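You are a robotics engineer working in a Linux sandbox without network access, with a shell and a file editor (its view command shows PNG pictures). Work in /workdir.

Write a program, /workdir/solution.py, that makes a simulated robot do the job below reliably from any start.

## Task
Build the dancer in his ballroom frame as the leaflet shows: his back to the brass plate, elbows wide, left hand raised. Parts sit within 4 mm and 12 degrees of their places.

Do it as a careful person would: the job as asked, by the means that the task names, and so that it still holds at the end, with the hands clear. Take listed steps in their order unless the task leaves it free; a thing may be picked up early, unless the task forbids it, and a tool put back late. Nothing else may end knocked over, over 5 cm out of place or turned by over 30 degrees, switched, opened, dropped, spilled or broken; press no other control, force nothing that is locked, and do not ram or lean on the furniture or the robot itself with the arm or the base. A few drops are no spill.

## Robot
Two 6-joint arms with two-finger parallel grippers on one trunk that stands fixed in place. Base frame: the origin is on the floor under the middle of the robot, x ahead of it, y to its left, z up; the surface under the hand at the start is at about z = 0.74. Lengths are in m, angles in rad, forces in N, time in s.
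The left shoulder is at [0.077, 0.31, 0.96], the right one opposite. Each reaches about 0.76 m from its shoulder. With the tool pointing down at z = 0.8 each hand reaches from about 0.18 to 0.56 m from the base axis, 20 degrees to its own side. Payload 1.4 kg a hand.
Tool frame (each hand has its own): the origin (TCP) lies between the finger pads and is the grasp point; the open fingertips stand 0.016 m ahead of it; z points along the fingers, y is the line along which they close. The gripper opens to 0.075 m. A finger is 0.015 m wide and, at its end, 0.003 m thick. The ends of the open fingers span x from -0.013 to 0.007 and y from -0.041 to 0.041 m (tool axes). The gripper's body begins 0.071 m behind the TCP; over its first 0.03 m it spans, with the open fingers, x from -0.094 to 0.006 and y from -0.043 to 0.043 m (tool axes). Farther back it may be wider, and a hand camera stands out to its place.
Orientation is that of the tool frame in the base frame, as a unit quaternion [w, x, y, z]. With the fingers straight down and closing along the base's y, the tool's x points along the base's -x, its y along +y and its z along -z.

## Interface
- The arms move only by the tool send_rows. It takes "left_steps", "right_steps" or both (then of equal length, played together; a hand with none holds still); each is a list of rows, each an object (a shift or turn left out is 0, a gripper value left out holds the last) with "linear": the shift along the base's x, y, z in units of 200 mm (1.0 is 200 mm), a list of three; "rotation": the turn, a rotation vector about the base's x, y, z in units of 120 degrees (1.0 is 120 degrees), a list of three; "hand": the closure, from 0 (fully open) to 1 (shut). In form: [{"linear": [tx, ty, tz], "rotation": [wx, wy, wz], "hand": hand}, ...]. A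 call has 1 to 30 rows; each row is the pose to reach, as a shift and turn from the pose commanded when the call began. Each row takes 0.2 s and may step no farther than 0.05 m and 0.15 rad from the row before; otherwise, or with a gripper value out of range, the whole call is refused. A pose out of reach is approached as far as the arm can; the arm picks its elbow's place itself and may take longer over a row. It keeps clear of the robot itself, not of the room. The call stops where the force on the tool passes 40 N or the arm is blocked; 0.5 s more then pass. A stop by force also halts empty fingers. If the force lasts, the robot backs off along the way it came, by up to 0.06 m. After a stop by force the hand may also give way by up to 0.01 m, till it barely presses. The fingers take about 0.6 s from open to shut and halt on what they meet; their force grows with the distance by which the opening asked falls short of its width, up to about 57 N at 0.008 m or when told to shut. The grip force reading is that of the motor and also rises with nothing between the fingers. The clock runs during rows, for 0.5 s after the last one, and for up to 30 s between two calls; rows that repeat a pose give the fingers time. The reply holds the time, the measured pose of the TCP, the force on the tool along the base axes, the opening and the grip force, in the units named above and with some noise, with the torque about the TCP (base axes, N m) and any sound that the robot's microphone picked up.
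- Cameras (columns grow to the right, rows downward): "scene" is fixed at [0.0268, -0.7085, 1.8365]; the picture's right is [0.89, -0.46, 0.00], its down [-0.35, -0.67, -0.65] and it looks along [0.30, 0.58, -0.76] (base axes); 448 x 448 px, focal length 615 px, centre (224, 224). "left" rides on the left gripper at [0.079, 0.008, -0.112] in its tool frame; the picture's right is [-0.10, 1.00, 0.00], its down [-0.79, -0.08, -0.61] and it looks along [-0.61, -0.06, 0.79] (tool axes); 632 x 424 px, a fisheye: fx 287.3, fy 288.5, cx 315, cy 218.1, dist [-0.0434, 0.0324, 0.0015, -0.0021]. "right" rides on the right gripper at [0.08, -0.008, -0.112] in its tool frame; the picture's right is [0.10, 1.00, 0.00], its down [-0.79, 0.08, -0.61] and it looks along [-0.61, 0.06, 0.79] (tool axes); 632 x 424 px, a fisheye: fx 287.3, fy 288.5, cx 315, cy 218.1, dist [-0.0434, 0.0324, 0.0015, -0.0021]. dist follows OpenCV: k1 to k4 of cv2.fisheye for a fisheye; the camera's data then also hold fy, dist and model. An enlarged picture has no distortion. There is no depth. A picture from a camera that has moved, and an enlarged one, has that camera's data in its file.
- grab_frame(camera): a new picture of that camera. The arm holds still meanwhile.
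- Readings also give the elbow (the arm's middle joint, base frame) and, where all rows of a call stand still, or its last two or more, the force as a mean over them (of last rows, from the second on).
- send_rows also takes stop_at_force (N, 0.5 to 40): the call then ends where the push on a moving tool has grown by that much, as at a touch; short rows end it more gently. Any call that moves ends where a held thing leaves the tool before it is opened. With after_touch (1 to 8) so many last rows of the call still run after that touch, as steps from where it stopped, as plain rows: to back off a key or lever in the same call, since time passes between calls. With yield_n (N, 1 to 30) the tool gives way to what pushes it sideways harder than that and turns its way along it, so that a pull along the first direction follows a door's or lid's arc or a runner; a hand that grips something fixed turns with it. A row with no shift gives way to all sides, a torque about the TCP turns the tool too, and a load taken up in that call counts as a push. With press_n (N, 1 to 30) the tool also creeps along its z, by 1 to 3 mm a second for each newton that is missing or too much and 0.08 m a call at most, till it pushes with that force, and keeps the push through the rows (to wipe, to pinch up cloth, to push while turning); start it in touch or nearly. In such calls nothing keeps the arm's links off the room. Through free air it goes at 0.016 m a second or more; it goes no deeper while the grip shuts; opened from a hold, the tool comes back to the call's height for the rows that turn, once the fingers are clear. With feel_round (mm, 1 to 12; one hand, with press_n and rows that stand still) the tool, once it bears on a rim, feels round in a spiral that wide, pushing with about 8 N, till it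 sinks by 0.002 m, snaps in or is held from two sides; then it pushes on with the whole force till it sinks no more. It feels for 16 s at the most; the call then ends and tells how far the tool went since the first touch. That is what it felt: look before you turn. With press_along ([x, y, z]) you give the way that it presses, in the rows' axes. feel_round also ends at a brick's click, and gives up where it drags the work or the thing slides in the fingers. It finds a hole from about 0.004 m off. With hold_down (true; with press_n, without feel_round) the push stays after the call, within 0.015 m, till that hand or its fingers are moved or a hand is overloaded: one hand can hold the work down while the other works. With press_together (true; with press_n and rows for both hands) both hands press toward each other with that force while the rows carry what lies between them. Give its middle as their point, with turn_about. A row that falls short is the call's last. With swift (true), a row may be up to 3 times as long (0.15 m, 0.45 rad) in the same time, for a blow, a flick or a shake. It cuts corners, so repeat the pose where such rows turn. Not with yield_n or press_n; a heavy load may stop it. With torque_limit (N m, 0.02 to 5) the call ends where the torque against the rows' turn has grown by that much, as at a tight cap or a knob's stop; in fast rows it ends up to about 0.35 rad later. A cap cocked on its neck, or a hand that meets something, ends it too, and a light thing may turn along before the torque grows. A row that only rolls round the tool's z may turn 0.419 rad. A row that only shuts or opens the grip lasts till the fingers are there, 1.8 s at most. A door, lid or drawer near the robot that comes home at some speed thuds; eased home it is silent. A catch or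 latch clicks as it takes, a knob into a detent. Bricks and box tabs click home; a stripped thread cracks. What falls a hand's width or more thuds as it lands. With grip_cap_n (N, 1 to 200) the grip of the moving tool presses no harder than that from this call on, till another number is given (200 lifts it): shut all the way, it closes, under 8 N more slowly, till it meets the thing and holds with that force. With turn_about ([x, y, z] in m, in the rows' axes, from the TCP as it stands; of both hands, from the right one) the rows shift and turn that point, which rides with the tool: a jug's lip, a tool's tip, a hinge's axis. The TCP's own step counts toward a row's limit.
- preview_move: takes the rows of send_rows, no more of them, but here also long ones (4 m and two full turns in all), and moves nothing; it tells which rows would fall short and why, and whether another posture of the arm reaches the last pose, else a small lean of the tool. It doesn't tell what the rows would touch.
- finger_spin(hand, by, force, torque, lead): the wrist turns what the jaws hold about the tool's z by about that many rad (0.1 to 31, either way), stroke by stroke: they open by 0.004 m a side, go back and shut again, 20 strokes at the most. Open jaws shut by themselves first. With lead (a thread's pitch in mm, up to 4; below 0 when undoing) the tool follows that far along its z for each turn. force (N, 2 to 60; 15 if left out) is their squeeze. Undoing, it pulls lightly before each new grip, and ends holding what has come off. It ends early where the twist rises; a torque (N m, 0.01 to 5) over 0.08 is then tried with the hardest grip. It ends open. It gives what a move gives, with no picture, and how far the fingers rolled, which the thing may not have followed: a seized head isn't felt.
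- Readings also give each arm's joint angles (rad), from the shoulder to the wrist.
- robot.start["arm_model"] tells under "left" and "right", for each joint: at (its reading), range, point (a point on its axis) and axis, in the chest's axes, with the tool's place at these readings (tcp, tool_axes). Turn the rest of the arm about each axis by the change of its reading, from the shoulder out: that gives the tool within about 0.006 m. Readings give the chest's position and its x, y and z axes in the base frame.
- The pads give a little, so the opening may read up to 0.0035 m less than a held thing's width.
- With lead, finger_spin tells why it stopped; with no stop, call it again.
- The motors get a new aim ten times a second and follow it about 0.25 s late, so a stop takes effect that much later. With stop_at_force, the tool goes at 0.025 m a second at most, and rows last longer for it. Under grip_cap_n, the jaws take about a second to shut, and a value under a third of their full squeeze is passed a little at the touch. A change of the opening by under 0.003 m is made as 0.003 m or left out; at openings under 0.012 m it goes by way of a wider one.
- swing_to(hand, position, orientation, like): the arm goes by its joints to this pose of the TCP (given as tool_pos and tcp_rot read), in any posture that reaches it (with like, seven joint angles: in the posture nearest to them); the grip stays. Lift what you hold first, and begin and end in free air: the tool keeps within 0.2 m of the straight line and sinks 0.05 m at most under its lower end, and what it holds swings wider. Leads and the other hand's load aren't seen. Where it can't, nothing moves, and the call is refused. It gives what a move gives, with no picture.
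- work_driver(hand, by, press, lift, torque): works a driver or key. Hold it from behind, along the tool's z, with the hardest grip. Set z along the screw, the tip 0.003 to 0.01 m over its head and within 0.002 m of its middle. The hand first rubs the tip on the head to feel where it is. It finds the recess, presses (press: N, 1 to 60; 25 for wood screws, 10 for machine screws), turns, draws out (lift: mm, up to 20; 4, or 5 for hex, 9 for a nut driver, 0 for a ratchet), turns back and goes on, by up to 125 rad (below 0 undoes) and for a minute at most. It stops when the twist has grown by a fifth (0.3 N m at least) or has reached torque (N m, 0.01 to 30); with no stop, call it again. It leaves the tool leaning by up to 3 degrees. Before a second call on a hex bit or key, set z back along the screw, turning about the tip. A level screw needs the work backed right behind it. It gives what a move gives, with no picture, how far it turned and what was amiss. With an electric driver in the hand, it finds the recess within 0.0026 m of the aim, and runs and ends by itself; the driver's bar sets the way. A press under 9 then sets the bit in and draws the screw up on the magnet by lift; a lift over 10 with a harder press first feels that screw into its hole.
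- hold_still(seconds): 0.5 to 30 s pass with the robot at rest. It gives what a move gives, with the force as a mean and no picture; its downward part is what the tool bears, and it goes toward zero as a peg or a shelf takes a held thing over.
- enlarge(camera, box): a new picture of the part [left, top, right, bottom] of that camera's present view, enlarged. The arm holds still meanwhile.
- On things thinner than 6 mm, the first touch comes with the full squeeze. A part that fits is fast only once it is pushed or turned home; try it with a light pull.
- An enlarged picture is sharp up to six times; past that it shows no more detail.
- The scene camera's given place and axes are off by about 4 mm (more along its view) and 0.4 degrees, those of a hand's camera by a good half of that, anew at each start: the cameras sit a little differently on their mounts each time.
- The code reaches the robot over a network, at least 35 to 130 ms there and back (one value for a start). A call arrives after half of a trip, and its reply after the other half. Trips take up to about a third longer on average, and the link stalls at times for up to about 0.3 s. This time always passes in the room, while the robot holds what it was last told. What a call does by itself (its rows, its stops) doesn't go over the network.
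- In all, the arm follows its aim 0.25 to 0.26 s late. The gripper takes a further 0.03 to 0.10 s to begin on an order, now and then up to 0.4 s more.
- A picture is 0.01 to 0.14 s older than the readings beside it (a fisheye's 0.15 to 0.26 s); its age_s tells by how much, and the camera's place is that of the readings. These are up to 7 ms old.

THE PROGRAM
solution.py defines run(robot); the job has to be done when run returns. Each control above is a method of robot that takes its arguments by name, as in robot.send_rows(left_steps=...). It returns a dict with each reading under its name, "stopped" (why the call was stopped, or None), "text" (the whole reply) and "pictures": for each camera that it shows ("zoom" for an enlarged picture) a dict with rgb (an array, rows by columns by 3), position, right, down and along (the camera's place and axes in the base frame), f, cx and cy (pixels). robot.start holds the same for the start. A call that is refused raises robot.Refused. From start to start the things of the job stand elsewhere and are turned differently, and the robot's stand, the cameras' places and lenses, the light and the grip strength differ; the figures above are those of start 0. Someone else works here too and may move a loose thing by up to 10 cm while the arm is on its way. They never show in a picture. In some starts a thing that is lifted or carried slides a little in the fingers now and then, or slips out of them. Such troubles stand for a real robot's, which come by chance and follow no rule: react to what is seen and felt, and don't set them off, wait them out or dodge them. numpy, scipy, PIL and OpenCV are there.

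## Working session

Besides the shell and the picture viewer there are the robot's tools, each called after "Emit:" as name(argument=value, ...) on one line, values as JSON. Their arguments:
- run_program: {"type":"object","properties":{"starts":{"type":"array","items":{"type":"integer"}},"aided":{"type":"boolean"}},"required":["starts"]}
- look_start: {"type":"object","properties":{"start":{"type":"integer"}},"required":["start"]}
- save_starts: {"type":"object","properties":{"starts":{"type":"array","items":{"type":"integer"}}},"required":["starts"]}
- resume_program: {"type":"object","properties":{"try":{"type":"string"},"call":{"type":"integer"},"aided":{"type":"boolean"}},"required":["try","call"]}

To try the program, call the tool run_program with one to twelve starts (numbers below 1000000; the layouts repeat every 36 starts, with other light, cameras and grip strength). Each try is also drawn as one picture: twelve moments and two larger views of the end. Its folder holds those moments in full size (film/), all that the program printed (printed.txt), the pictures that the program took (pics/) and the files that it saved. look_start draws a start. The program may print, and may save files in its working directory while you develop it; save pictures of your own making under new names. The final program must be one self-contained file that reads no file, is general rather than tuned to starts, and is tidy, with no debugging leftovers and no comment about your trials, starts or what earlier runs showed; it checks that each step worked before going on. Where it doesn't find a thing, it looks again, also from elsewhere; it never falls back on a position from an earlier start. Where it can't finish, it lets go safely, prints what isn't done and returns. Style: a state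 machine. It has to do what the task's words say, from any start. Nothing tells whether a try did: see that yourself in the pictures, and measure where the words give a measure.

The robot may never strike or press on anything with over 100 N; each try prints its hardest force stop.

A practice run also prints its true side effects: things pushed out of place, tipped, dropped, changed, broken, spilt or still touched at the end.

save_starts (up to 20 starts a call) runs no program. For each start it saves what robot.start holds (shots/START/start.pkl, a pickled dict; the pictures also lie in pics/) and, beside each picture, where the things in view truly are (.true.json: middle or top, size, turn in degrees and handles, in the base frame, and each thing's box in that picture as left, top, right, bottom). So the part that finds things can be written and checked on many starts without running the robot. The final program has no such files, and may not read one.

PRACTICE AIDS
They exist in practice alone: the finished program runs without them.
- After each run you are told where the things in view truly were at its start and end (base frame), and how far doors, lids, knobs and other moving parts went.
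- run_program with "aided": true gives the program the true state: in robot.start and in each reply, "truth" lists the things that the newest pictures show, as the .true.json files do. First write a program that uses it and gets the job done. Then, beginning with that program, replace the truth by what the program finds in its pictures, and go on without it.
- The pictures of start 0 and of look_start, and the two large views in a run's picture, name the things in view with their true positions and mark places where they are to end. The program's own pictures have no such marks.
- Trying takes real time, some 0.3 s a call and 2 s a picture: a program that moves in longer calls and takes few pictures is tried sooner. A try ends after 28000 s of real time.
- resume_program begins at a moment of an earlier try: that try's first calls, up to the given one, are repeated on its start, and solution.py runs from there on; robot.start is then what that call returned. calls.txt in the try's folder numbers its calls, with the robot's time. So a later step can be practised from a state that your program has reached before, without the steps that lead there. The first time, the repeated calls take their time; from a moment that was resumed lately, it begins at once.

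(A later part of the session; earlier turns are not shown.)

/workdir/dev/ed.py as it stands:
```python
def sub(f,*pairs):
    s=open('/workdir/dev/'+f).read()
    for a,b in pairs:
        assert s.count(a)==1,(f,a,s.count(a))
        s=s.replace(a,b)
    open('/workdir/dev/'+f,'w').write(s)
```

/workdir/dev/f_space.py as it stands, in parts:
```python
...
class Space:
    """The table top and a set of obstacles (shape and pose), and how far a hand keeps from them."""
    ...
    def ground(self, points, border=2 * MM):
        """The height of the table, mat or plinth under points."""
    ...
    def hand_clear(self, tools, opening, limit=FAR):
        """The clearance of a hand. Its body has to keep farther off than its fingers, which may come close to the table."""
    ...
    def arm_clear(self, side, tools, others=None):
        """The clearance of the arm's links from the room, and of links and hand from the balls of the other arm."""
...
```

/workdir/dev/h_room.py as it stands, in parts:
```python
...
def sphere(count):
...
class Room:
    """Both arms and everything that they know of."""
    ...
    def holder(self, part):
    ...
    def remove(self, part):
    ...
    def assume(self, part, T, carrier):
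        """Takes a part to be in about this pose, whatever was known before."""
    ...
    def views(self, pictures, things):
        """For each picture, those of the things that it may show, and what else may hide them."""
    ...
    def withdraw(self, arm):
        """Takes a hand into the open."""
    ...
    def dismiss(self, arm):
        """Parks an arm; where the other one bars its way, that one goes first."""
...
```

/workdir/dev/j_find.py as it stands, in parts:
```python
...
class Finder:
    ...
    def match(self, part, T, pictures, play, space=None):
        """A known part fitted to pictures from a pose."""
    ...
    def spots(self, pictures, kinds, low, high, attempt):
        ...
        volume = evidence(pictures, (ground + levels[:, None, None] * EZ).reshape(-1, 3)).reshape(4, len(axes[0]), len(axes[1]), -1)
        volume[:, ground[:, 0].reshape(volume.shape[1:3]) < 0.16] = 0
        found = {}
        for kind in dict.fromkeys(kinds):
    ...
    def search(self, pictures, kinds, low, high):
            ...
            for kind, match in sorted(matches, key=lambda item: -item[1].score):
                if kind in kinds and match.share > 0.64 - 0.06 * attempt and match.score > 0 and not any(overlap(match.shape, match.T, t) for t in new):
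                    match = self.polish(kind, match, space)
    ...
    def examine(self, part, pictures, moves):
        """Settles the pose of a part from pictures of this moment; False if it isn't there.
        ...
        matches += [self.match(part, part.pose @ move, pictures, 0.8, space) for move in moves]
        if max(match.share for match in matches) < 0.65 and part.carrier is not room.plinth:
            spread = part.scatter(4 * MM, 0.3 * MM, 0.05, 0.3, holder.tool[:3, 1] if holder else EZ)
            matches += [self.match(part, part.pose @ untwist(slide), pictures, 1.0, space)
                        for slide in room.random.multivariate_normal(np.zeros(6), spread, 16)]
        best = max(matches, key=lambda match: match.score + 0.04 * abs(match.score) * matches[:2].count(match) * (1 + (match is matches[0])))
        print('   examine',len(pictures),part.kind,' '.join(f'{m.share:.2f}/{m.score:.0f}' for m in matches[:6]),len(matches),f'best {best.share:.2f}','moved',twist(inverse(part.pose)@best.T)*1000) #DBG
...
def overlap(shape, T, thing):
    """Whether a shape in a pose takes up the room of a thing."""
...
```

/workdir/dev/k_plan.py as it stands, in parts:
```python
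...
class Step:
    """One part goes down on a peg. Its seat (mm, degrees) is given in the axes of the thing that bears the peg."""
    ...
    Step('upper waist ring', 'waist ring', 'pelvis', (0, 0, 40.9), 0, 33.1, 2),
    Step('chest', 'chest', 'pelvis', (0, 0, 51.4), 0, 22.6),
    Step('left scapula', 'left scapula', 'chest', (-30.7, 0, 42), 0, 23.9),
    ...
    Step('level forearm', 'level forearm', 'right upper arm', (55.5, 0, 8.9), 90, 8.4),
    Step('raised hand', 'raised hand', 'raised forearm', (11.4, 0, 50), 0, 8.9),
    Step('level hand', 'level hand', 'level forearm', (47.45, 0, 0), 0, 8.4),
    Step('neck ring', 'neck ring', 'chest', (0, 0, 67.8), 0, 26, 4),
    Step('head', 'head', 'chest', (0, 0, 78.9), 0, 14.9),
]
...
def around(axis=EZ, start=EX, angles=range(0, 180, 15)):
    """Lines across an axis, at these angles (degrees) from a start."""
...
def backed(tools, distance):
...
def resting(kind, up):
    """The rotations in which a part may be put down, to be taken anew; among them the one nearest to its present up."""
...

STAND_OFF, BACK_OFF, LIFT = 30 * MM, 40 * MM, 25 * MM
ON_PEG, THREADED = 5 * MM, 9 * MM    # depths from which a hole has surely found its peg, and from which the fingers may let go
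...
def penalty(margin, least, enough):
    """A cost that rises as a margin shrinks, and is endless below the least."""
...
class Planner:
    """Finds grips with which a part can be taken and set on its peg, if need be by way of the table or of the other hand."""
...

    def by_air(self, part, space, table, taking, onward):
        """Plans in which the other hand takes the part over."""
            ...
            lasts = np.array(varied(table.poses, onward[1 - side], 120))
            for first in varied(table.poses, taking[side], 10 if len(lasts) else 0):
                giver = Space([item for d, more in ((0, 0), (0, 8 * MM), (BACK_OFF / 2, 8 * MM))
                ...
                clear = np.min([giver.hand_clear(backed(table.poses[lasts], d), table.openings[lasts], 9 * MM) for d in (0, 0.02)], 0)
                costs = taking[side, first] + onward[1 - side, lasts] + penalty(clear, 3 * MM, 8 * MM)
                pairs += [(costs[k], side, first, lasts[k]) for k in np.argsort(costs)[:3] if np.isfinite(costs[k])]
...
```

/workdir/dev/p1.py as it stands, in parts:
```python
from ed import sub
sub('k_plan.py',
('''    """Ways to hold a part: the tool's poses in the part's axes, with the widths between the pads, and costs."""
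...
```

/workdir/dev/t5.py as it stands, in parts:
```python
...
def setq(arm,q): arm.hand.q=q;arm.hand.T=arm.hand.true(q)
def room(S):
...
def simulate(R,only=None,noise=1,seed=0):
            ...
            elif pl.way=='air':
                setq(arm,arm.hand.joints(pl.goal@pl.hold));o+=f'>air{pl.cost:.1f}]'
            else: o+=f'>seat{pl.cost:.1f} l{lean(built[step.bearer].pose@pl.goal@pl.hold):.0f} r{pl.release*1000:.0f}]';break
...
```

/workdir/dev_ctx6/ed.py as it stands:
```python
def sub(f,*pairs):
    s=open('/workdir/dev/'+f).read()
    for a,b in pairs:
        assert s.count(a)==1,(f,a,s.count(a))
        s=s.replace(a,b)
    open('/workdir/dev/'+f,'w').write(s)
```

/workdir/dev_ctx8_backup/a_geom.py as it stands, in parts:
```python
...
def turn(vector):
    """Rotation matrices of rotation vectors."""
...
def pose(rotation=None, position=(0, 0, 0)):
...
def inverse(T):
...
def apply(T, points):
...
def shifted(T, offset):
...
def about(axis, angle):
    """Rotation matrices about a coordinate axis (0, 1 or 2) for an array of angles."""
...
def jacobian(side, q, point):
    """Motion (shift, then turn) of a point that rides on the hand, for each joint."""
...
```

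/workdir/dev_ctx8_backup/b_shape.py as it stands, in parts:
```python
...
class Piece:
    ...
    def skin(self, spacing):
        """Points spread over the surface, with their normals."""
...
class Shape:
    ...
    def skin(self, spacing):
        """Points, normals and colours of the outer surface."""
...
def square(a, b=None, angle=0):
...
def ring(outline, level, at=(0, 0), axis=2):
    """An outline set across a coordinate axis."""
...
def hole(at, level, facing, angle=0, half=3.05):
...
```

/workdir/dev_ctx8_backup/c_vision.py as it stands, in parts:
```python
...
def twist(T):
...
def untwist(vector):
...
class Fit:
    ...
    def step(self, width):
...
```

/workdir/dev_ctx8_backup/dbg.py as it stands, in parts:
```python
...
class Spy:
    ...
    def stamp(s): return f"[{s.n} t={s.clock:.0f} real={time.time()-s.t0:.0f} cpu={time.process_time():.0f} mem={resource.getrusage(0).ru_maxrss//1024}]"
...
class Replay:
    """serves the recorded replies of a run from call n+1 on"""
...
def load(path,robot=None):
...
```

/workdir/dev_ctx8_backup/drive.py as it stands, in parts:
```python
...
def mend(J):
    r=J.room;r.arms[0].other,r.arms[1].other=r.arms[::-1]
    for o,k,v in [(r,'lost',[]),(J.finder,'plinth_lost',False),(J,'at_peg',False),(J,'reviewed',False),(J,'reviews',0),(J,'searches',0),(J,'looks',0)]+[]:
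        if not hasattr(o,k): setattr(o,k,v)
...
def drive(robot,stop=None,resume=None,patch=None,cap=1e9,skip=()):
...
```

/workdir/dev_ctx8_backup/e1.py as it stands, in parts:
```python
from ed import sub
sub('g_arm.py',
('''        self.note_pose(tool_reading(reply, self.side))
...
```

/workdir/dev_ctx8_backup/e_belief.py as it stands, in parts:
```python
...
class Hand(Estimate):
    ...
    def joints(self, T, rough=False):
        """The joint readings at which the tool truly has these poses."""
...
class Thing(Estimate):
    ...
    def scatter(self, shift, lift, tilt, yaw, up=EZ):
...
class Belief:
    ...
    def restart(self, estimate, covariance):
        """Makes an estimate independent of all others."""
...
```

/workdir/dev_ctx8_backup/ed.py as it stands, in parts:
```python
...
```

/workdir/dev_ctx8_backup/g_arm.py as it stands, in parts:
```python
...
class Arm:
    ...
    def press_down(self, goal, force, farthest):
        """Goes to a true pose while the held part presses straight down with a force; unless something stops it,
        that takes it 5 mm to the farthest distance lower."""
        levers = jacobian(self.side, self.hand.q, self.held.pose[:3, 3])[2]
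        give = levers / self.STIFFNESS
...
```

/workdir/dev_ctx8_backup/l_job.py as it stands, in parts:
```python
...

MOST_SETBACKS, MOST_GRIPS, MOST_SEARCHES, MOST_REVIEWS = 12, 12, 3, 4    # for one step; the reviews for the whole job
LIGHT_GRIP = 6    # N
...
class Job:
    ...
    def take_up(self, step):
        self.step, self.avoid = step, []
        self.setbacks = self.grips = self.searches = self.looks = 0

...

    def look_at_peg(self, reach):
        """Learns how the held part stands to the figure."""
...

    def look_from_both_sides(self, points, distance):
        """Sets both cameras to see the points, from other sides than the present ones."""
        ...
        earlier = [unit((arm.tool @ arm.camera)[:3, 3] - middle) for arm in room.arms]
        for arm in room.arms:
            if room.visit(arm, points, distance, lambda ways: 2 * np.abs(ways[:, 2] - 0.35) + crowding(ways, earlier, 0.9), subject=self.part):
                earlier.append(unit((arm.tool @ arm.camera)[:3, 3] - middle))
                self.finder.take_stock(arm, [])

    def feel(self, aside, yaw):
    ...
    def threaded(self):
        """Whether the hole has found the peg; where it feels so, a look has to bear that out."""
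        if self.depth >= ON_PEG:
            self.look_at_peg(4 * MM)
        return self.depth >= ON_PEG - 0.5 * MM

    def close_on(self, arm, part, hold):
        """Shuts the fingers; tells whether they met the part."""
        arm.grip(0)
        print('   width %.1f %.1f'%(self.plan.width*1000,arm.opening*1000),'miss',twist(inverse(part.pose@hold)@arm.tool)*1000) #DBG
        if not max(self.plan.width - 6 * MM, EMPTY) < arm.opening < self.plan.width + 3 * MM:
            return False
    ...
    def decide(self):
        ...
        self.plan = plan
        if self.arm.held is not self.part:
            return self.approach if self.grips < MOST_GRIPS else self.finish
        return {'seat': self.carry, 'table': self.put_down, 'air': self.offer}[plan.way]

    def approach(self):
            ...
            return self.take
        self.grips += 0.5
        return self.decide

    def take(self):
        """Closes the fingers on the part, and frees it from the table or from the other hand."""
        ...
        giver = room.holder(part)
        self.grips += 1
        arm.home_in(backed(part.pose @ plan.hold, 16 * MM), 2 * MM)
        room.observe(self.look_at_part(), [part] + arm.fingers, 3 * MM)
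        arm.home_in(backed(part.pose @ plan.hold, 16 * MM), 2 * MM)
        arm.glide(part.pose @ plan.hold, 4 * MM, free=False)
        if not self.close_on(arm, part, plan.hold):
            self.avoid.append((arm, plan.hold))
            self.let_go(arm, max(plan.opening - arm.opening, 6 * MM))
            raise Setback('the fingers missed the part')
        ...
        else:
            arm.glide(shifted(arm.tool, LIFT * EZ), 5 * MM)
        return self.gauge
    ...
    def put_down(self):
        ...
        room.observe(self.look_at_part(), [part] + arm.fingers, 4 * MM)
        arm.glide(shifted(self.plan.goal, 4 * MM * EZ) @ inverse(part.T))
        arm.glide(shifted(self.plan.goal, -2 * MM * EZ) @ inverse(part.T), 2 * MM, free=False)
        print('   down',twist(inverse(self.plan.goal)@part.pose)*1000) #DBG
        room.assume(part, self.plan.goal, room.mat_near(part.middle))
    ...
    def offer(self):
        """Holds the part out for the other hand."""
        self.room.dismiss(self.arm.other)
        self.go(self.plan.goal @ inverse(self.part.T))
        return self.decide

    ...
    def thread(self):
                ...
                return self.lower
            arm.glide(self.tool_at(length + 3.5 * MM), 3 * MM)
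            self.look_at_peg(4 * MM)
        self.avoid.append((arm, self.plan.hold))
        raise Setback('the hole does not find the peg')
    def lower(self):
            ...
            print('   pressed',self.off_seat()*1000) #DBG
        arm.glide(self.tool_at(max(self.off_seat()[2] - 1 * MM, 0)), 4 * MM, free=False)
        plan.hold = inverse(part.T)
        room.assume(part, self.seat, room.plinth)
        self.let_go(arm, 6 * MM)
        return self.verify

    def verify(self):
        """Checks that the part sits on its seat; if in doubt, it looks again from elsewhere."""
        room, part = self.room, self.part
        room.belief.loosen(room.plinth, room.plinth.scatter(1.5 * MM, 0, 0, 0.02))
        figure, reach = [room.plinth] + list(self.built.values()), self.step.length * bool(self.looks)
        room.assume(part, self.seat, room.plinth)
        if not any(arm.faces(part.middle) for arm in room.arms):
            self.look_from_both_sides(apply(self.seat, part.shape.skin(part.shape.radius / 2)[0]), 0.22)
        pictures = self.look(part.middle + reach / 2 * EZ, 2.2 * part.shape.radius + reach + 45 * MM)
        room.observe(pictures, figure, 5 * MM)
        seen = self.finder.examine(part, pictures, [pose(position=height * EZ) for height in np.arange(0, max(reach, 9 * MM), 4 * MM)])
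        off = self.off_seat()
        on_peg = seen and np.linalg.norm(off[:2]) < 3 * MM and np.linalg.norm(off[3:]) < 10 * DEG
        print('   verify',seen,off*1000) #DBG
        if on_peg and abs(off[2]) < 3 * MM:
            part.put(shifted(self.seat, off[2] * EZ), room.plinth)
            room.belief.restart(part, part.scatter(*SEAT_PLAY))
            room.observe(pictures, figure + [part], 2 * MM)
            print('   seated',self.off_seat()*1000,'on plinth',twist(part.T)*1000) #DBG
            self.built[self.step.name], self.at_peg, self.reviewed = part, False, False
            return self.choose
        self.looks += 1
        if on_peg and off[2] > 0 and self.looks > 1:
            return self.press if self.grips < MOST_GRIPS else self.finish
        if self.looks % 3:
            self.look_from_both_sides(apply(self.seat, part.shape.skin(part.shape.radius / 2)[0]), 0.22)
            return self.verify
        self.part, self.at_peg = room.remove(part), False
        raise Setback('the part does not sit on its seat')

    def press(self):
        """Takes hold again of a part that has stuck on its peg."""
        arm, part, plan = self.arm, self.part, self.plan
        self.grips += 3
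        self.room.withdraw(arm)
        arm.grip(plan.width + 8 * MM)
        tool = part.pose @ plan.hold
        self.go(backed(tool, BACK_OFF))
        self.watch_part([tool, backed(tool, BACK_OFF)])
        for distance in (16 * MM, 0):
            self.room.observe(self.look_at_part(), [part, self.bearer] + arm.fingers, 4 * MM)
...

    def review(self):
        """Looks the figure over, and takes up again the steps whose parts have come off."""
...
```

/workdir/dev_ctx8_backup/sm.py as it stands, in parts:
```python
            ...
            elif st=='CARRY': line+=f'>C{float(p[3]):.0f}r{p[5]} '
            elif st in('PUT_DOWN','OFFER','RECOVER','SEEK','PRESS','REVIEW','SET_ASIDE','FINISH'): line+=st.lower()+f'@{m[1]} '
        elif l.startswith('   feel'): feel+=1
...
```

```bash
cd /workdir/dev; python - <<'EOF'
from ed import sub
sub('j_find.py',
('''        if max(match.share for match in matches) < 0.65 and part.carrier is not room.plinth:
            spread = part.scatter(4 * MM, 0.3 * MM, 0.05, 0.3, holder.tool[:3, 1] if holder else EZ)
            matches += [self.match(part, part.pose @ untwist(slide), pictures, 1.0, space)
                        for slide in room.random.multivariate_normal(np.zeros(6), spread, 16)]
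''','''        pivot = holder.tool if holder else pose(about(0, np.pi / 2), part.middle)
        spread = np.array([3 * MM, 0, 3 * MM, 0.15, 0.3, 0.15] if holder else [4 * MM, 0, 4 * MM, 0.05, 0.3, 0.05])
        for width in (0.7, 1, 1.6)[:0 if part.carrier is room.plinth else 3 if holder else 2]:
            if max(match.share for match in matches) < 0.65 - 0.05 * (width > 0.7):
                matches += [self.match(part, pivot @ untwist(slide) @ inverse(pivot) @ part.pose, pictures, 1.0, space)
                            for slide in room.random.normal(size=(12, 6)) * spread * width]
'''),
('''        volume[:, ground[:, 0].reshape(volume.shape[1:3]) < 0.16] = 0
''','''        behind = apply(inverse(room.leaflet.pose), ground) if room.leaflet else -ground
        volume[:, ((ground[:, 0] < 0.16) | ((behind[:, 0] > 0) & (np.abs(behind[:, 1]) < 0.21))).reshape(volume.shape[1:3])] = 0
'''),
('''match.share > 0.64 - 0.06 * attempt and match.score > 0 and not any(overlap(match.shape, match.T, t) for t in new):''',
 '''match.share > least and match.score > 0 and not any(overlap(match.shape, match.T, t) for t in new):'''),
('''                if kind in kinds and match.share > least''','''                least = 0.64 - 0.035 * attempt - 0.07 * (kind == 'head')
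                if kind in kinds and match.share > least'''))
EOF
sed -n 222,262p ../runs/030_start7/log.txt | cut -c1-150; ls ../runs/030_start7/ck | sed -n '/^05[2-9]/p' | tr '\n' ' '
```

```text
[505 t=868 real=1812 cpu=116 mem=340] APPROACH left upper arm left seat c0.9 w24 rel7
   examine 2 upper arm 0.76/140 0.75/138 0.19/-93 0.64/93 0.17/-106 5 best 0.76 moved [ 0.3  0.3 -2.1 -8.8 -1.2  3.9]
[516 t=890 real=1848 cpu=118 mem=340] TAKE left upper arm 
   !! 521 send_rows stopped in row 7 (left hand): the force on the tool passed its limit at 40 N (the readings are from after the stop); the commanded
left upper arm: the left arm stopped short: stopped in row 7 (left hand): the force on the tool passed its limit at 40 N (the readings are from after 
[521 t=898 real=1861 cpu=118 mem=340] RECOVER left upper arm 
[524 t=910 real=1878 cpu=118 mem=340] CHOOSE left upper arm 
[524 t=910 real=1878 cpu=118 mem=340] APPROACH left upper arm left seat c1.2 w24 rel7
   examine 2 upper arm 0.75/124 0.76/125 0.16/-88 0.61/72 0.17/-97 5 best 0.75 moved [ 0.3  0.  -0.1  0.1  1.7 -0.5]
[534 t=927 real=1910 cpu=120 mem=340] TAKE left upper arm 
   width 24.4 19.9 miss [-0.7  0.8 -0.5 -0.8 -0.7 -0.9]
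[541 t=943 real=1936 cpu=120 mem=340] GAUGE left upper arm 
   examine 2 upper arm 0.43/11 0.43/14 0.24/-51 0.34/-13 0.19/-65 0.44/11 21 best 0.43 moved [ 1.   0.7  0.7 13.6 20.6  1.3]
left upper arm: the part is not to be seen in the fingers
[544 t=944 real=1943 cpu=121 mem=340] RECOVER left upper arm 
[549 t=959 real=1971 cpu=121 mem=340] GAUGE left upper arm 
   examine 2 upper arm 0.24/-29 0.24/-26 0.17/-61 0.40/5 0.15/-71 0.29/-12 21 best 0.40 moved [    1.4    -0.9    18.5 -3051.2  -236.8    14.4]
left upper arm: the part is not to be seen in the fingers
[551 t=959 real=1975 cpu=122 mem=340] RECOVER left upper arm 
[555 t=970 real=1994 cpu=122 mem=340] SET_ASIDE left upper arm 
[555 t=970 real=1994 cpu=123 mem=340] PUT_DOWN left upper arm left table c0.0 w21 rel0
   down [-1.7 -1.1  1.1 -3.7  4.9 -2.4]
[567 t=1002 real=2036 cpu=124 mem=340] DECIDE left upper arm 
[567 t=1002 real=2036 cpu=124 mem=340] APPROACH left upper arm left seat c1.2 w24 rel7
   examine 2 upper arm 0.34/8 0.37/24 0.13/-120 0.41/35 0.12/-125 0.13/-68 21 best 0.81 moved [ -1.2  -2.8   1.5  -6.2  -3.2 238.3]
[578 t=1018 real=2057 cpu=125 mem=340] DECIDE left upper arm 
[578 t=1018 real=2057 cpu=126 mem=340] APPROACH left upper arm left seat c1.2 w24 rel7
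   examine 2 upper arm 0.81/196 0.81/196 0.18/-109 0.68/133 0.18/-110 5 best 0.81 moved [-0.   0.3 -0.5  1.  -0.8 -0.5]
[590 t=1037 real=2080 cpu=127 mem=340] TAKE left upper arm 
   width 24.4 20.1 miss [-1.7  1.2  1.  -3.3 -4.1 -3.1]
[597 t=1052 real=2100 cpu=127 mem=340] GAUGE left upper arm 
   examine 2 upper arm 0.37/-15 0.33/-21 0.19/-54 0.38/-20 0.14/-58 0.31/-22 21 best 0.37 moved [ 0.  -0.   0.6 27.4  2.8  2. ]
left upper arm: the part is not to be seen in the fingers
[600 t=1053 real=2105 cpu=128 mem=340] RECOVER left upper arm 
[604 t=1063 real=2119 cpu=128 mem=340] GAUGE left upper arm 
   examine 2 upper arm 0.33/-19 0.41/7 0.26/-33 0.42/6 0.22/-52 0.23/-47 21 best 0.71 moved [ -0.   -1.7   0.4 -14.9 -10.8 157. ]
[606 t=1063 real=2124 cpu=129 mem=340] DECIDE left upper arm 
[606 t=1063 real=2124 cpu=129 mem=340] CARRY left upper arm left seat c3.1 w21 rel7
   peg 2 upper :0.71 plinth:0.94 waist :0.53 chest:0.65 left s:0.72 right :0.68 finger:0.89 finger:0.94 off [-0.3 -0.4 44.8  9.3 -6.  -4.5] hold [-0.3
[616 t=1084 real=2163 cpu=131 mem=340] ALIGN left upper arm 
   glided [ 0.5  0.  24.5  5.4 -6.2  1.3]
0521_recover.pkl 0524_approach.pkl 0524_choose.pkl 0544_recover.pkl 0551_recover.pkl 0567_approach.pkl 0567_decide.pkl 0578_approach.pkl 0578_decide.pkl 
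```

```bash
cd /workdir/dev; cat > t22.py <<'EOF'
"""t22.py RUN ck [states]: replays a run from a checkpoint with the present code"""
import os
os.environ['OMP_NUM_THREADS']=os.environ['OPENBLAS_NUM_THREADS']='1'
import sys,time,glob
from l_job import *
import dbg,drive,viz
np.set_printoptions(precision=1,suppress=True,linewidth=200)
run,ck=sys.argv[1:3];n=int(ck[:4])
os.chdir('/tmp')
robot=dbg.Spy(dbg.Replay(run,n),n)
J,name=dbg.load(glob.glob(f'/workdir/runs/{run}/ck/{ck}*')[0],robot);drive.mend(J)
obs=Room.observe
def observe(room,pictures,things,*a,**k):
    v=obs(room,pictures,things,*a,**k)
    if any(p.fisheye is None for p in pictures) and any(t.kind not in('finger',) for t in things):
        ims=[viz.draw(p,th,bl,count=150) for p,th,bl in room.views(pictures,things)]
        h=max(i.shape[0] for i in ims);im=np.hstack([np.pad(i,((0,h-i.shape[0]),(0,0),(0,0))) for i in ims])
        cv2.imwrite(f'/tmp/v{robot.n:04d}.jpg',im[...,::-1],[1,85])
    return v
Room.observe=observe
state=getattr(J,name)
for _ in range(int(sys.argv[3]) if len(sys.argv)>3 else 99):
    print(robot.stamp(),state.__name__)
    try: state=J.advance(state)
    except dbg.Diverged as e: print('diverged',e);break
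EOF
python t22.py 030_start7 0524_app 3; python t22.py 030_start7 0578_app 3
```

```text
[524 t=0 real=0 cpu=1 mem=98] approach
   anchor right 0.47 0.48 [ 0. -0.]
   examine 2 upper arm 0.75/124 0.76/125 0.16/-87 0.61/72 0.17/-97 5 best 0.75 moved [ 0.3  0.  -0.1  0.1  1.7 -0.6]
[534 t=927 real=3 cpu=4 mem=277] take
   width 24.4 19.9 miss [-0.7  0.8 -0.5 -0.9 -0.9 -0.9]
[541 t=943 real=4 cpu=4 mem=277] gauge
   examine 2 upper arm 0.44/12 0.42/9 0.24/-52 0.34/-13 0.20/-65 0.24/-53 17 best 0.78 moved [  1.9  -0.5   0.3  25.4 -11.1 210.8]
[578 t=0 real=0 cpu=0 mem=97] approach
   anchor left 0.59 0.60 [-2.7  6.5]
   examine 2 upper arm 0.81/196 0.81/196 0.19/-106 0.68/133 0.18/-111 5 best 0.81 moved [-0.   0.3 -0.5  1.  -0.8 -0.6]
[590 t=1037 real=3 cpu=3 mem=269] take
   width 24.4 20.1 miss [-1.7  1.2  1.  -3.3 -4.1 -3.1]
[597 t=1052 real=3 cpu=4 mem=269] gauge
   examine 2 upper arm 0.37/-13 0.35/-16 0.19/-50 0.37/-20 0.14/-56 0.37/-8 17 best 0.68 moved [  0.3  -1.3   0.4  -7.4 -13.4 158.5]
```

```bash
cd /workdir/dev; python - <<'EOF'
from ed import sub
sub('k_plan.py',('STAND_OFF, BACK_OFF, LIFT = 30 * MM','STAND_OFF, BACK_OFF, LIFT = 18 * MM'))
EOF
timeout 400 python t20.py 3 "raised hand" 2>&1 | cut -c1-250 | head -30; cat t18.py t19.py
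```

```text
[('left', np.int64(161), np.float64(0.465146217957902)), ('right', np.int64(0), np.float64(inf))]
   by_air 0.7s []
   places 0.0s (216, [[0.25, -0.08], [0.27, -0.06], [0.29, -0.15], [0.3, -0.12], [0.31, 0.27], [0.32, 0.29], [0.35, 0.27], [0.37, 0.28], [0.51, -0.0], [0.52, 0.2], [0.53, 0.2], [0.54, 0.22]])
   by_table 3.7s []
   foresee 2.5s (array([224, 897]), array([7.75, 7.8 ]))
   by_air 0.7s [('left', np.float64(13.645862453756322))]
   places 0.0s (216, [[0.25, -0.08], [0.27, -0.06], [0.29, -0.15], [0.3, -0.12], [0.31, 0.27], [0.32, 0.29], [0.35, 0.27], [0.37, 0.28], [0.51, -0.0], [0.52, 0.2], [0.53, 0.2], [0.54, 0.22]])
   by_table 4.1s [('left', np.float64(16.18170609350147))]
('air', np.float64(13.645862453756322), array([[ 0.31, -0.95, -0.08,  0.33],
       [ 0.01, -0.08,  1.  , -0.09],
       [-0.95, -0.31, -0.01,  1.07],
       [ 0.  ,  0.  ,  0.  ,  1.  ]]), array([[ 0.  ,  1.  ,  0.  , -0.  ],
       [ 0.97,  0.  ,  0.26, -0.  ],
       [ 0.26,  0.  , -0.97,  0.03],
       [ 0.  ,  0.  ,  0.  ,  1.  ]]))
from t5 import *
def why(R,part):
    P=Planner(R);table=grips(part.kind);space=R.space(without=[part])
    print(part.kind,part.middle*1000,'up',part.pose[2,:3])
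    pts=apply(part.pose,part.shape.hull);hv=(pts[:,2]-space.ground(pts,-3*MM)).min();print('hover',hv*1000)
    tools=shifted(part.pose,-hv*EZ*(hv<3*MM))@table.poses
    for arm in R.arms:
        ways=dict(at=tools,b20=backed(tools,.02),b40=backed(tools,.04),lift=shifted(tools,LIFT*EZ))
        ok=np.ones(len(tools),bool);s=''
        for k,w in ways.items():
            ok&=np.isfinite(P.reach(arm,w));s+=f' reach-{k} {ok.sum()}'
        ground=np.min([space.above(SOLID_FINGERS[d],tools@jaw(d,table.openings)) for d in (1,-1)],0)
        ok&=(ground>0.4*MM)&(space.above(PALM,tools)>5.5*MM);s+=f' ground {ok.sum()}'
        for k,w in ways.items():
            if not ok.any(): break
            i=np.flatnonzero(ok);h=space.hand_clear(w[i],table.openings[i],8*MM);a=space.arm_clear(arm.side,w[i])
            s+=f' | {k} hand {(h>1.5*MM).sum()} ({h.max()*1000:.1f}) arm {(a>1.5*MM).sum()} ({a.max()*1000:.1f}) both({np.minimum(h,a).max()*1000:.1f})';ok[i]=(h>1.5*MM)&(a>1.5*MM)
        print('  ',arm.side,s)
if __name__=='__main__':
    R=room(int(sys.argv[1]))
    for p in R.parts:
        if any(k in p.kind for k in sys.argv[2:]): why(R,p)
    print([(p.kind,(p.middle[:2]*1000).round()) for p in R.parts])
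from t5 import *
def seatwhy(R,name,show=12):
    P=Planner(R);built={'plinth':R.plinth}
    for step in STEPS:
        part=next(p for p in R.loose if p.kind==step.kind)
        if step.name==name: break
        part.put(built[step.bearer].pose@step.seat,R.plinth);built[step.name]=part
    table=grips(part.kind);space=R.space(without=[part]);seat=built[step.bearer].pose@step.seat
    print(name,seat[:3,3],'x axis',seat[:3,0],len(table.poses))
    for arm in R.arms:
        c,r=P.at_seat(arm,space,step,seat,table,np.zeros(len(table.poses)))
        t=shifted(seat,max(step.length-THREADED,1.5*MM)*EZ)@table.poses
        sl=slack(arm.hand.joints(t,rough=True));sl2=slack(arm.hand.joints(shifted(seat,(step.length+STAND_OFF)*EZ)@table.poses,rough=True))
        hc=space.hand_clear(t,table.widths+7*MM,8*MM)
        print(arm.side,'ok',np.isfinite(c).sum(),c.min(),'reach',(sl>.05).sum(),'clear',(hc>1*MM).sum(),'both',((sl>.05)&(hc>1*MM)).sum())
        for k in np.argsort(-np.minimum(np.minimum(sl,sl2)/0.05,hc/MM))[:show]: print('  ',k,(table.poses[k,:3,3]*1000).round(),'z',table.poses[k,:3,2],'y',table.poses[k,:3,1],'clear %.1f slack %.2f %.2f cost %.1f %.1f'%(hc[k]*1000,sl[k],sl2[k],table.costs[k],c[k]))
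if __name__=='__main__': seatwhy(room(int(sys.argv[1])),sys.argv[2],6)
```

```bash
cd /workdir/dev; timeout 400 python t19.py 3 "raised hand" 2>&1 | cut -c1-200; python - <<'EOF'
from t5 import *
R=room(3);print(R.plinth.pose[:3,3],np.degrees(twist(R.plinth.pose)[5]),R.table.T[:3,3])
print(rests(SHAPES['raised hand']))
print(resting('raised hand',EZ)[:,2])
EOF
```

```text
raised hand [0.25 0.21 1.05] x axis [-0.89  0.46  0.  ] 1391
left ok 1 0.17333560929886094 reach 1 clear 954 both 1
   1388 [10. -0. 33.] z [-0.97  0.   -0.26] y [ 0. -1. -0.] clear 8.0 slack 0.30 0.37 cost 1.6 0.2
   1389 [11. -0. 30.] z [-1.  0. -0.] y [ 0. -1. -0.] clear 8.0 slack 0.02 0.10 cost 1.6 inf
   10 [ 1.  1. 10.] z [-0.25 -0.43 -0.87] y [ 0.87 -0.5   0.  ] clear 1.6 slack 0.04 -0.05 cost 0.4 inf
   9 [1. 2. 9.] z [-0.35 -0.61 -0.71] y [ 0.87 -0.5   0.  ] clear 2.5 slack 0.02 -0.08 cost 0.4 inf
   1002 [ 1. -4. 14.] z [-0.25  0.43 -0.87] y [-0.87 -0.5  -0.  ] clear 3.7 slack 0.01 -0.09 cost 3.0 inf
   179 [ 4.  7. 15.] z [-0.25 -0.43 -0.87] y [ 0.87 -0.5   0.  ] clear 3.6 slack 0.00 -0.09 cost 1.1 inf
right ok 92 0.061406249999999996 reach 145 clear 954 both 145
   1292 [-0. 11. 23.] z [ 0. -1.  0.] y [1. 0. 0.] clear 8.0 slack 0.76 0.72 cost 1.2 0.1
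   1293 [ 0. 10. 26.] z [ 0.   -0.97 -0.26] y [1. 0. 0.] clear 8.0 slack 0.62 0.57 cost 1.2 0.1
   1291 [-0. 12. 21.] z [ 0.   -0.97  0.26] y [1. 0. 0.] clear 8.0 slack 0.36 0.47 cost 1.2 0.1
   1294 [ 0.  8. 29.] z [ 0.   -0.87 -0.5 ] y [1. 0. 0.] clear 8.0 slack 0.42 0.36 cost 1.2 0.1
   1148 [-0.  3. 20.] z [ 0. -1.  0.] y [1. 0. 0.] clear 6.9 slack 0.75 0.71 cost 0.5 0.1
   1147 [-0.  3. 19.] z [ 0.   -0.97  0.26] y [1. 0. 0.] clear 6.8 slack 0.36 0.47 cost 0.5 0.1
[0.34 0.18 0.74] -12.143943322737549 [0.33 0.19 0.74]
[[ 0.99  0.07 -0.15]
 [-0.99  0.07 -0.15]
 [ 0.94 -0.32 -0.12]
 [-0.94 -0.32 -0.12]
 [-0.78 -0.62 -0.01]
 [ 0.27 -0.96  0.1 ]
 [-0.27 -0.96  0.1 ]
 [ 0.42  0.83  0.37]
 [-0.18  0.89  0.42]
 [ 0.14  0.89  0.43]
 [ 0.27  0.81 -0.52]
 [-0.27  0.81 -0.52]
 [-0.05  0.85 -0.52]
 [ 0.   -0.    1.  ]
 [-0.    0.   -1.  ]]
[[ 0.99  0.07 -0.15]
 [-0.99  0.07 -0.15]
 [ 0.   -0.    1.  ]]
```

```bash
cd /workdir/dev; cat > t23.py <<'EOF'
from t5 import *
for f in ('by_air','by_table','foresee','meeting'):
    def wrap(f=f,g=getattr(Planner,f)):
        def h(*a,**k):
            t=time.time();r=g(*a,**k)
            print('     ',f,'%.1fs'%(time.time()-t),[(p.arm.side,round(float(p.cost),1)) for p in r] if f[0]=='b' else (np.isfinite(r).sum(1),r.min(1)) if f[0]=='f' else r is not None);return r
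        return h
    setattr(Planner,f,wrap())
g=Planner.plan
def plan(s,*a,**k):
    p=g(s,*a,**k);print('  plan',p and (p.arm.side,p.way,round(float(p.cost),1),(p.hold[:3,3]*1000).round(),p.hold[:3,2],p.hold[:3,1]));return p
Planner.plan=plan
simulate(room(int(sys.argv[1])),sys.argv[2:])
EOF
timeout 500 python t23.py 3 "raised hand" 2>&1 | cut -c1-220 | uniq -c | head -70
```

```text
      1       by_air 0.7s []
      1       by_table 3.8s []
      1       foresee 2.4s (array([224, 897]), array([7.75, 7.8 ]))
      1       meeting 0.0s True
      1       by_air 0.6s [('left', 13.6)]
      1       by_table 3.8s [('left', 16.2)]
      1   plan ('left', 'air', 13.6, array([-0., -3., 31.]), array([ 0.  ,  0.26, -0.97]), array([1., 0., 0.]))
      1       by_air 0.0s []
      1       by_table 0.3s []
      1       foresee 2.2s (array([225, 898]), array([7.75, 7.83]))
      1       meeting 0.1s True
      1       by_air 0.1s [('left', 12.7)]
      1       by_table 0.5s []
      1   plan ('left', 'air', 12.7, array([-0., -3., 32.]), array([ 0.  ,  0.27, -0.96]), array([1., 0., 0.]))
      1       meeting 0.2s True
      1       by_air 0.3s [('right', 8.4)]
      1       by_table 0.5s []
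      1   plan ('right', 'seat', 5.7, array([ 0., 11.,  4.]), array([ 0.  , -0.97,  0.26]), array([1., 0., 0.]))
      1   plan ('right', 'seat', 0.5, array([-0., 11.,  5.]), array([-0.02, -0.97,  0.24]), array([ 1.  , -0.02,  0.  ]))
      1   raised hand       19s  [l a13.6 w11 l15>air12.7] [r s5.7 w14 l93>seat0.5 l104 r2]
      1   transfers 2 time 19
```

```bash
cd /workdir/dev; python - <<'EOF'
from ed import sub
sub('k_plan.py',('taking[side], 10 if len(lasts)','taking[side], 20 if len(lasts)'),
('onward[1 - side, lasts] + penalty(clear, 3 * MM, 8 * MM)','onward[1 - side, lasts] + penalty(clear, 2.5 * MM, 8 * MM)'))
sub('t5.py',("setq(arm,arm.hand.joints(pl.goal@pl.hold));o+=","setq(arm,arm.hand.joints(pl.goal@pl.hold));avoid.append((arm,pl.hold));o+="))
EOF
(python t5.py 3 16 0 1 2 4 5 > /tmp/a.txt 2>&1 &  python t5.py 7 8 9 10 14 15 17 > /tmp/b.txt 2>&1 &) ; sleep 5; grep -n "t5\|avoid" l_job.py
```

```text
54:        self.step, self.avoid = step, []
178:        plans = list(filter(None, [self.planner.plan(part, step, self.bearer, self.avoid) for part in loose]))
187:        plan = self.planner.plan(self.part, self.step, self.bearer, self.avoid)
223:            self.avoid.append((arm, plan.hold))
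313:        self.avoid.append((arm, self.plan.hold))
```

```bash
cd /workdir/dev; python - <<'EOF'
from ed import sub
s=open('l_job.py').read()
def between(a,b):
    i=s.index(a);return s[i:s.index(b,i)]
sub('l_job.py',
('MOST_SETBACKS, MOST_GRIPS, MOST_SEARCHES, MOST_REVIEWS = 12, 12, 3, 4 ','MOST_SETBACKS, MOST_GRIPS, MOST_SEARCHES, MOST_REVIEWS = 15, 20, 3, 4 '),
('self.setbacks = self.grips = self.searches = self.looks = 0','self.setbacks = self.grips = self.searches = self.looks = self.tamps = 0'),
(between('    def look_at_peg','    def look_from_both'),'''    def near_peg(self, play):
        """The parts of the figure around the peg. They may have given way by the play, where they were touched."""
        tip = apply(self.seat, self.step.length * EZ)
        near = [thing for thing in self.built.values() if thing is self.bearer or np.linalg.norm(thing.middle - tip) < 0.08]
        for thing in near:
            self.room.belief.loosen(thing, thing.scatter(play, 0.4 * play, 30 * play, 10 * play))
        return near

    def look_at_peg(self, reach, play=0.0):
        """Learns how the held part stands to the figure."""
        room, part = self.room, self.part
        points = np.concatenate([apply(part.pose, part.shape.hull), [apply(self.seat, (self.step.length - 0.03) * EZ)]])
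        middle = (points.min(0) + points.max(0)) / 2
        pictures = self.look(middle, 2 * np.linalg.norm(points - middle, axis=1).max() + 25 * MM)
        room.belief.loosen(part, part.scatter(0.2 * reach, 0.05 * reach, 2 * reach, 6 * reach, self.arm.tool[:3, 1]))
        room.belief.loosen(room.plinth, room.plinth.scatter(0.1 * reach, 0, 0, reach))
        verdict = room.observe(pictures, [part, room.plinth] + self.near_peg(play) + self.arm.fingers, reach)
        print('   peg',len(pictures),' '.join(f'{t.kind[:6]}:{v:.2f}' for t,v in verdict.items() if v is not None),'off',self.off_seat()*1000,'hold',twist(inverse(self.plan.hold)@inverse(part.T))*1000) #DBG
        if min(verdict[part] or 0, verdict[self.bearer] or 0) < 0.35:
            raise Setback('the part or its peg is not where it should be')

'''),
('''        if self.depth >= ON_PEG:
            self.look_at_peg(4 * MM)
        return self.depth >= ON_PEG - 0.5 * MM
''','''        if self.depth < ON_PEG:
            return False
        self.look_at_peg(4 * MM, 1 * MM)
        return self.depth >= ON_PEG - 0.5 * MM

    def sunk(self):
        """How deep the part sits on the step's peg, in whatever way; nothing if it is elsewhere."""
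        x, y, z = apply(inverse(self.bearer.pose @ self.step.seat), self.part.pose[:3, 3])
        return max(self.step.length - z, 0) if np.hypot(x, y) < 8 * MM and z > -5 * MM else 0
'''),
('''        if self.arm.held is not self.part:
            return self.approach if self.grips < MOST_GRIPS else self.finish
        return {''','''        if self.grips > MOST_GRIPS:
            return self.finish
        if self.arm.held is not self.part:
            return self.approach
        return {'''),
('''        self.grips += 1
        arm.home_in(backed(part.pose @ plan.hold, 16 * MM), 2 * MM)
''','''        self.grips += 1
        self.avoid.append((arm, plan.hold))
        arm.home_in(backed(part.pose @ plan.hold, 16 * MM), 2 * MM)
'''),
('''        if not self.close_on(arm, part, plan.hold):
            self.avoid.append((arm, plan.hold))
            self.let_go(arm, max(plan.opening''','''        if not self.close_on(arm, part, plan.hold):
            self.let_go(arm, max(plan.opening'''),
('arm.glide(shifted(arm.tool, LIFT * EZ), 5 * MM)','arm.glide(shifted(arm.tool, (LIFT + self.sunk()) * EZ), 5 * MM)'),
('''        arm.glide(shifted(self.plan.goal, 4 * MM * EZ) @ inverse(part.T))
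        arm.glide(shifted(self.plan.goal, -2 * MM * EZ) @ inverse(part.T), 2 * MM, free=False)
''','''        arm.glide(shifted(self.plan.goal, (self.plan.release + 4 * MM) * EZ) @ inverse(part.T))
        arm.glide(shifted(self.plan.goal, (self.plan.release - 1.5 * MM) * EZ) @ inverse(part.T), 2 * MM, free=False)
'''),
('''        self.room.dismiss(self.arm.other)
        self.go(self.plan.goal @ inverse(self.part.T))
''','''        self.grips += 0.5
        self.room.dismiss(self.arm.other)
        self.go(self.plan.goal @ inverse(self.part.T))
'''),
('''            arm.glide(self.tool_at(length + 3.5 * MM), 3 * MM)
            self.look_at_peg(4 * MM)
''','''            arm.glide(self.tool_at(length + 3.5 * MM), 3 * MM)
            self.look_at_peg(4 * MM, 1 * MM)
'''),
('''        arm.glide(self.tool_at(max(self.off_seat()[2] - 1 * MM, 0)), 4 * MM, free=False)
        plan.hold = inverse(part.T)
        room.assume(part, self.seat, room.plinth)
        self.let_go(arm, 6 * MM)
        return self.verify
''','''        arm.glide(self.tool_at(max(self.off_seat()[2] - 1 * MM, 0)), 4 * MM, free=False)
        slides = np.arange(3 * MM, min(off[2] - self.off_seat()[2] + 3 * MM, 20 * MM), 3 * MM)
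        self.finder.examine(part, self.look_at_part(), pose(position=np.outer(slides, EZ)))
        print('   before letting go',self.off_seat()*1000) #DBG
        if self.depth < ON_PEG - 1.5 * MM:
            raise Setback('the part has slid in the fingers instead of down its peg')
        room.assume(part, self.seat, room.plinth)
        self.looks = self.tamps = 0
        self.let_go(arm, 6 * MM)
        return self.verify
'''),
(between('    def verify','    def review'),'''    def verify(self):
        """Checks that the part sits on its seat; if in doubt, it looks again from elsewhere."""
        room, part, length = self.room, self.part, self.step.length
        room.belief.loosen(room.plinth, room.plinth.scatter(1.5 * MM, 0, 0, 0.02))
        self.near_peg(1 * MM)
        figure, reach = [room.plinth] + list(self.built.values()), length * bool(self.looks)
        room.assume(part, self.seat, room.plinth)
        if self.looks or not any(arm.faces(part.middle) for arm in room.arms):
            self.look_from_both_sides(apply(self.seat, part.shape.skin(part.shape.radius / 2)[0]), 0.22)
        pictures = self.look(part.middle + reach / 2 * EZ, 2.2 * part.shape.radius + reach + 45 * MM)
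        room.observe(pictures, figure, 5 * MM)
        moves = [pose(position=height * EZ) for height in np.arange(0, max(reach, 9 * MM), 4 * MM)]
        moves += [pose(turn(axis * angle), (length - 2 * MM) * EZ) for axis in around(angles=range(0, 360, 45)) for angle in (0.2, 0.5) if reach]
        seen = self.finder.examine(part, pictures, moves)
        off = self.off_seat()
        aside, turned = np.linalg.norm(off[:2]), np.linalg.norm(off[3:])
        print('   verify',seen,off*1000) #DBG
        if seen and aside < 3 * MM and turned < 10 * DEG and -4 * MM < off[2] < 2.5 * MM:
            part.put(shifted(self.seat, off[2] * EZ), room.plinth)
            room.belief.restart(part, part.scatter(*SEAT_PLAY))
            room.observe(pictures, figure + [part], 2 * MM)
            print('   seated',self.off_seat()*1000,'on plinth',twist(part.T)*1000) #DBG
            self.built[self.step.name], self.at_peg, self.reviewed = part, False, False
            return self.choose
        self.looks += 1
        if self.looks < (2 if seen else 3):
            return self.verify
        if seen and aside < 4 * MM and turned < 20 * DEG and self.depth > 3 * MM and self.tamps < 2:
            return self.tamp
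        self.at_peg = False
        if seen:
            room.assume(part, part.pose, room.table)
        else:
            self.part = room.remove(part)
        raise Setback('the part does not sit on its seat')

    def tamp(self):
        """Pushes a part that has stuck on its peg down with the shut fingertips."""
        room, part, height = self.room, self.part, max(self.off_seat()[2], 0)
        self.looks, self.tamps = 1, self.tamps + 1
        if found := self.planner.tamping(part, height):
            arm = self.plan.arm = found[0]
            touch = found[1]
            room.withdraw(arm)
            arm.grip(0, LIGHT_GRIP)
            before = [backed(shifted(part.pose @ touch, 5 * MM * EZ), distance) for distance in (0, BACK_OFF)]
            self.go(before[1])
            self.watch_part(before)
            for distance in (12 * MM, 0):
                room.observe(self.look_at_part(), [part, room.plinth] + self.near_peg(0) + arm.fingers, 4 * MM)
                arm.home_in(backed(shifted(part.pose @ touch, 5 * MM * EZ), distance), 1 * MM, 4 * MM)
            arm.press_down(shifted(part.pose @ touch, -height * EZ), 2, 8 * MM)
            print('   tamped',twist(inverse(part.pose)@arm.tool@inverse(touch))*1000,height*1000) #DBG
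            arm.glide(before[0], 3 * MM, free=False)
            arm.glide(before[1])
        return self.verify

'''),
('''        for arm in room.arms:
            if arm.held and arm.opening < EMPTY:
                part, arm.held''','''        for arm in room.arms:
            if arm.held:
                arm.grip(0)
            if arm.held and arm.opening < EMPTY:
                part, arm.held'''),
('''                arm.grip(0)
                arm.glide(shifted(arm.tool, max(self.depth + STAND_OFF / 2, 0) * EZ), 3 * MM, free=False)
''','''                arm.glide(shifted(arm.tool, max(self.depth + STAND_OFF, 0) * EZ), 3 * MM, free=False)
'''),
)
sub('g_arm.py',('''while the held part presses straight down with a force''','''while the held part or the fingertips press straight down with a force'''),
('jacobian(self.side, self.hand.q, self.held.pose[:3, 3])[2]','jacobian(self.side, self.hand.q, (self.held or self.hand).pose[:3, 3])[2]'))
sub('k_plan.py',
("Step('chest', 'chest', 'pelvis', (0, 0, 51.4), 0, 22.6)","Step('chest', 'chest', 'pelvis', (0, 0, 51.2), 0, 22.8)"),
("(11.4, 0, 50), 0, 8.9)","(11.4, 0, 49.7), 0, 9.2)"),
("(47.45, 0, 0), 0, 8.4)","(47.45, 0, -0.8), 0, 9.2)"),
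("(0, 0, 78.9), 0, 14.9)","(0, 0, 78), 0, 15.8)"),
('''    def by_air(''','''    def tamping(self, part, height):
        """An arm, and its tool's pose in the part's axes, for pushing a part that far down its peg with the shut
        fingertips; or None. They bear on an upward face, well inside its rim and near the hole."""
        room, count = self.room, 4000
        points, normals, _ = part.shape.skin(1.2 * MM)
        points = points[normals[:, 2] > 0.8]
        around_it = cKDTree(points).query_ball_point(points, 2.5 * MM, return_length=True)
        k = room.random.integers(len(points), size=count)
        rotations = frame(-sphere(2 * count)[:count], [0.3, 0.9, 0.1]) @ about(2, room.random.uniform(0, 2 * np.pi, count))
        corners = ring(square(6 * MM, 2.4 * MM), 13.4 * MM) @ np.swapaxes(rotations, 1, 2)
        touches = pose(rotations, points[k] - corners[np.arange(count), corners[..., 2].argmin(1)])
        costs = np.linalg.norm(points[k, :2], axis=1) / (5 * MM) + 3 * (1 - around_it[k] / around_it.max())
        costs += penalty(Space([(part.shape, np.eye(4))]).hand_clear(shifted(touches, 3 * MM * EZ), np.zeros(count), 4 * MM), 0.5 * MM, 1.5 * MM)
        space, tools, found = room.space(without=[part]), part.pose @ touches, []
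        ways = [shifted(tools, -(height + 1 * MM) * EZ)] + [backed(shifted(tools, 5 * MM * EZ), d) for d in (0, BACK_OFF / 2, BACK_OFF)]
        for arm in room.arms:
            total = costs + np.max([self.reach(arm, way) for way in ways], 0)
            k = np.argsort(total)[:600]
            clear = np.min([np.minimum(space.hand_clear(way[k], np.zeros(len(k)), 6 * MM), space.arm_clear(arm.side, way[k])) for way in ways], 0)
            total = total[k] + penalty(clear, 0.7 * MM, 4 * MM)
            found.append((total.min(), arm, touches[k[total.argmin()]]))
        cost, arm, touch = min(found, key=lambda item: item[0])
        return (arm, touch) if np.isfinite(cost) else None

    def by_air('''))
sub('drive.py',("(J,'looks',0)]","(J,'looks',0),(J,'tamps',0)]"))
sub('sm.py',("'PRESS',","'TAMP',"))
EOF
cat /tmp/a.txt /tmp/b.txt | cut -c1-260; python sm.py 030 2 | cut -c1-250; ls ../runs/030_start2/ck | tail -30 | tr '\n' ' '
```

```text
start 3 [0.34 0.18] yaw -12
  left scapula       0s  NONE [(array([0.23, 0.25, 0.74]), array([ 0.71, -0.08,  0.7 ]))]
  level hand         0s  NONE [(array([ 0.18, -0.12,  0.75]), array([-0.16,  0.99,  0.01]))]
  transfers 21 time 115
start 7 [0.46 0.08] yaw -81
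  level forearm     35s  [r a10.2 w19 l16>air9.7] [l t7.6 w18 l45>table5.5 up[ 0. -1.  0.]] [r s1.5 w18 l30>seat0.1 l89 r2]
== 030_start2
  pelvis           @ 151/ 516s Ls0 >C0r2  OK(dz-1.0 z148.5 yaw-0)
  lower waist ring @ 202/ 695s Ls2 >C1r13  OK(dz0.1 z179.4 yaw-1)
  upper waist ring @ 254/ 847s Ls2 >C0r9  OK(dz-0.1 z190.0 yaw-0)
  chest            @ 308/ 993s Ls0 >C0r2  OK(dz-0.6 z200.1 yaw-0)
  left scapula     @ 365/1114s La6 offer@388 Rs3 >C1r8  OK(dz-0.0 z242.1 yaw0)
  right scapula    @ 449/1478s La8 offer@470 Rs5 >C2r15 f1  END real=2016 cpu=123 mem=416
0278_carry.pkl 0278_decide.pkl 0288_align.pkl 0305_verify.pkl 0308_approach.pkl 0308_choose.pkl 0332_carry.pkl 0332_decide.pkl 0343_align.pkl 0362_verify.pkl 0365_approach.pkl 0365_choose.pkl 0388_decide.pkl 0397_approach.pkl 0397_decide.pkl 0417_carry.pkl 0417_decide.pkl 0427_align.pkl 0446_verify.pkl 0449_approach.pkl 0449_choose.pkl 0470_decide.pkl 0476_approach.pkl 0476_decide.pkl 0495_carry.pkl 0495_decide.pkl 0507_align.pkl 0528_verify.pkl 0539_verify.pkl 0568_verify.pkl 
```

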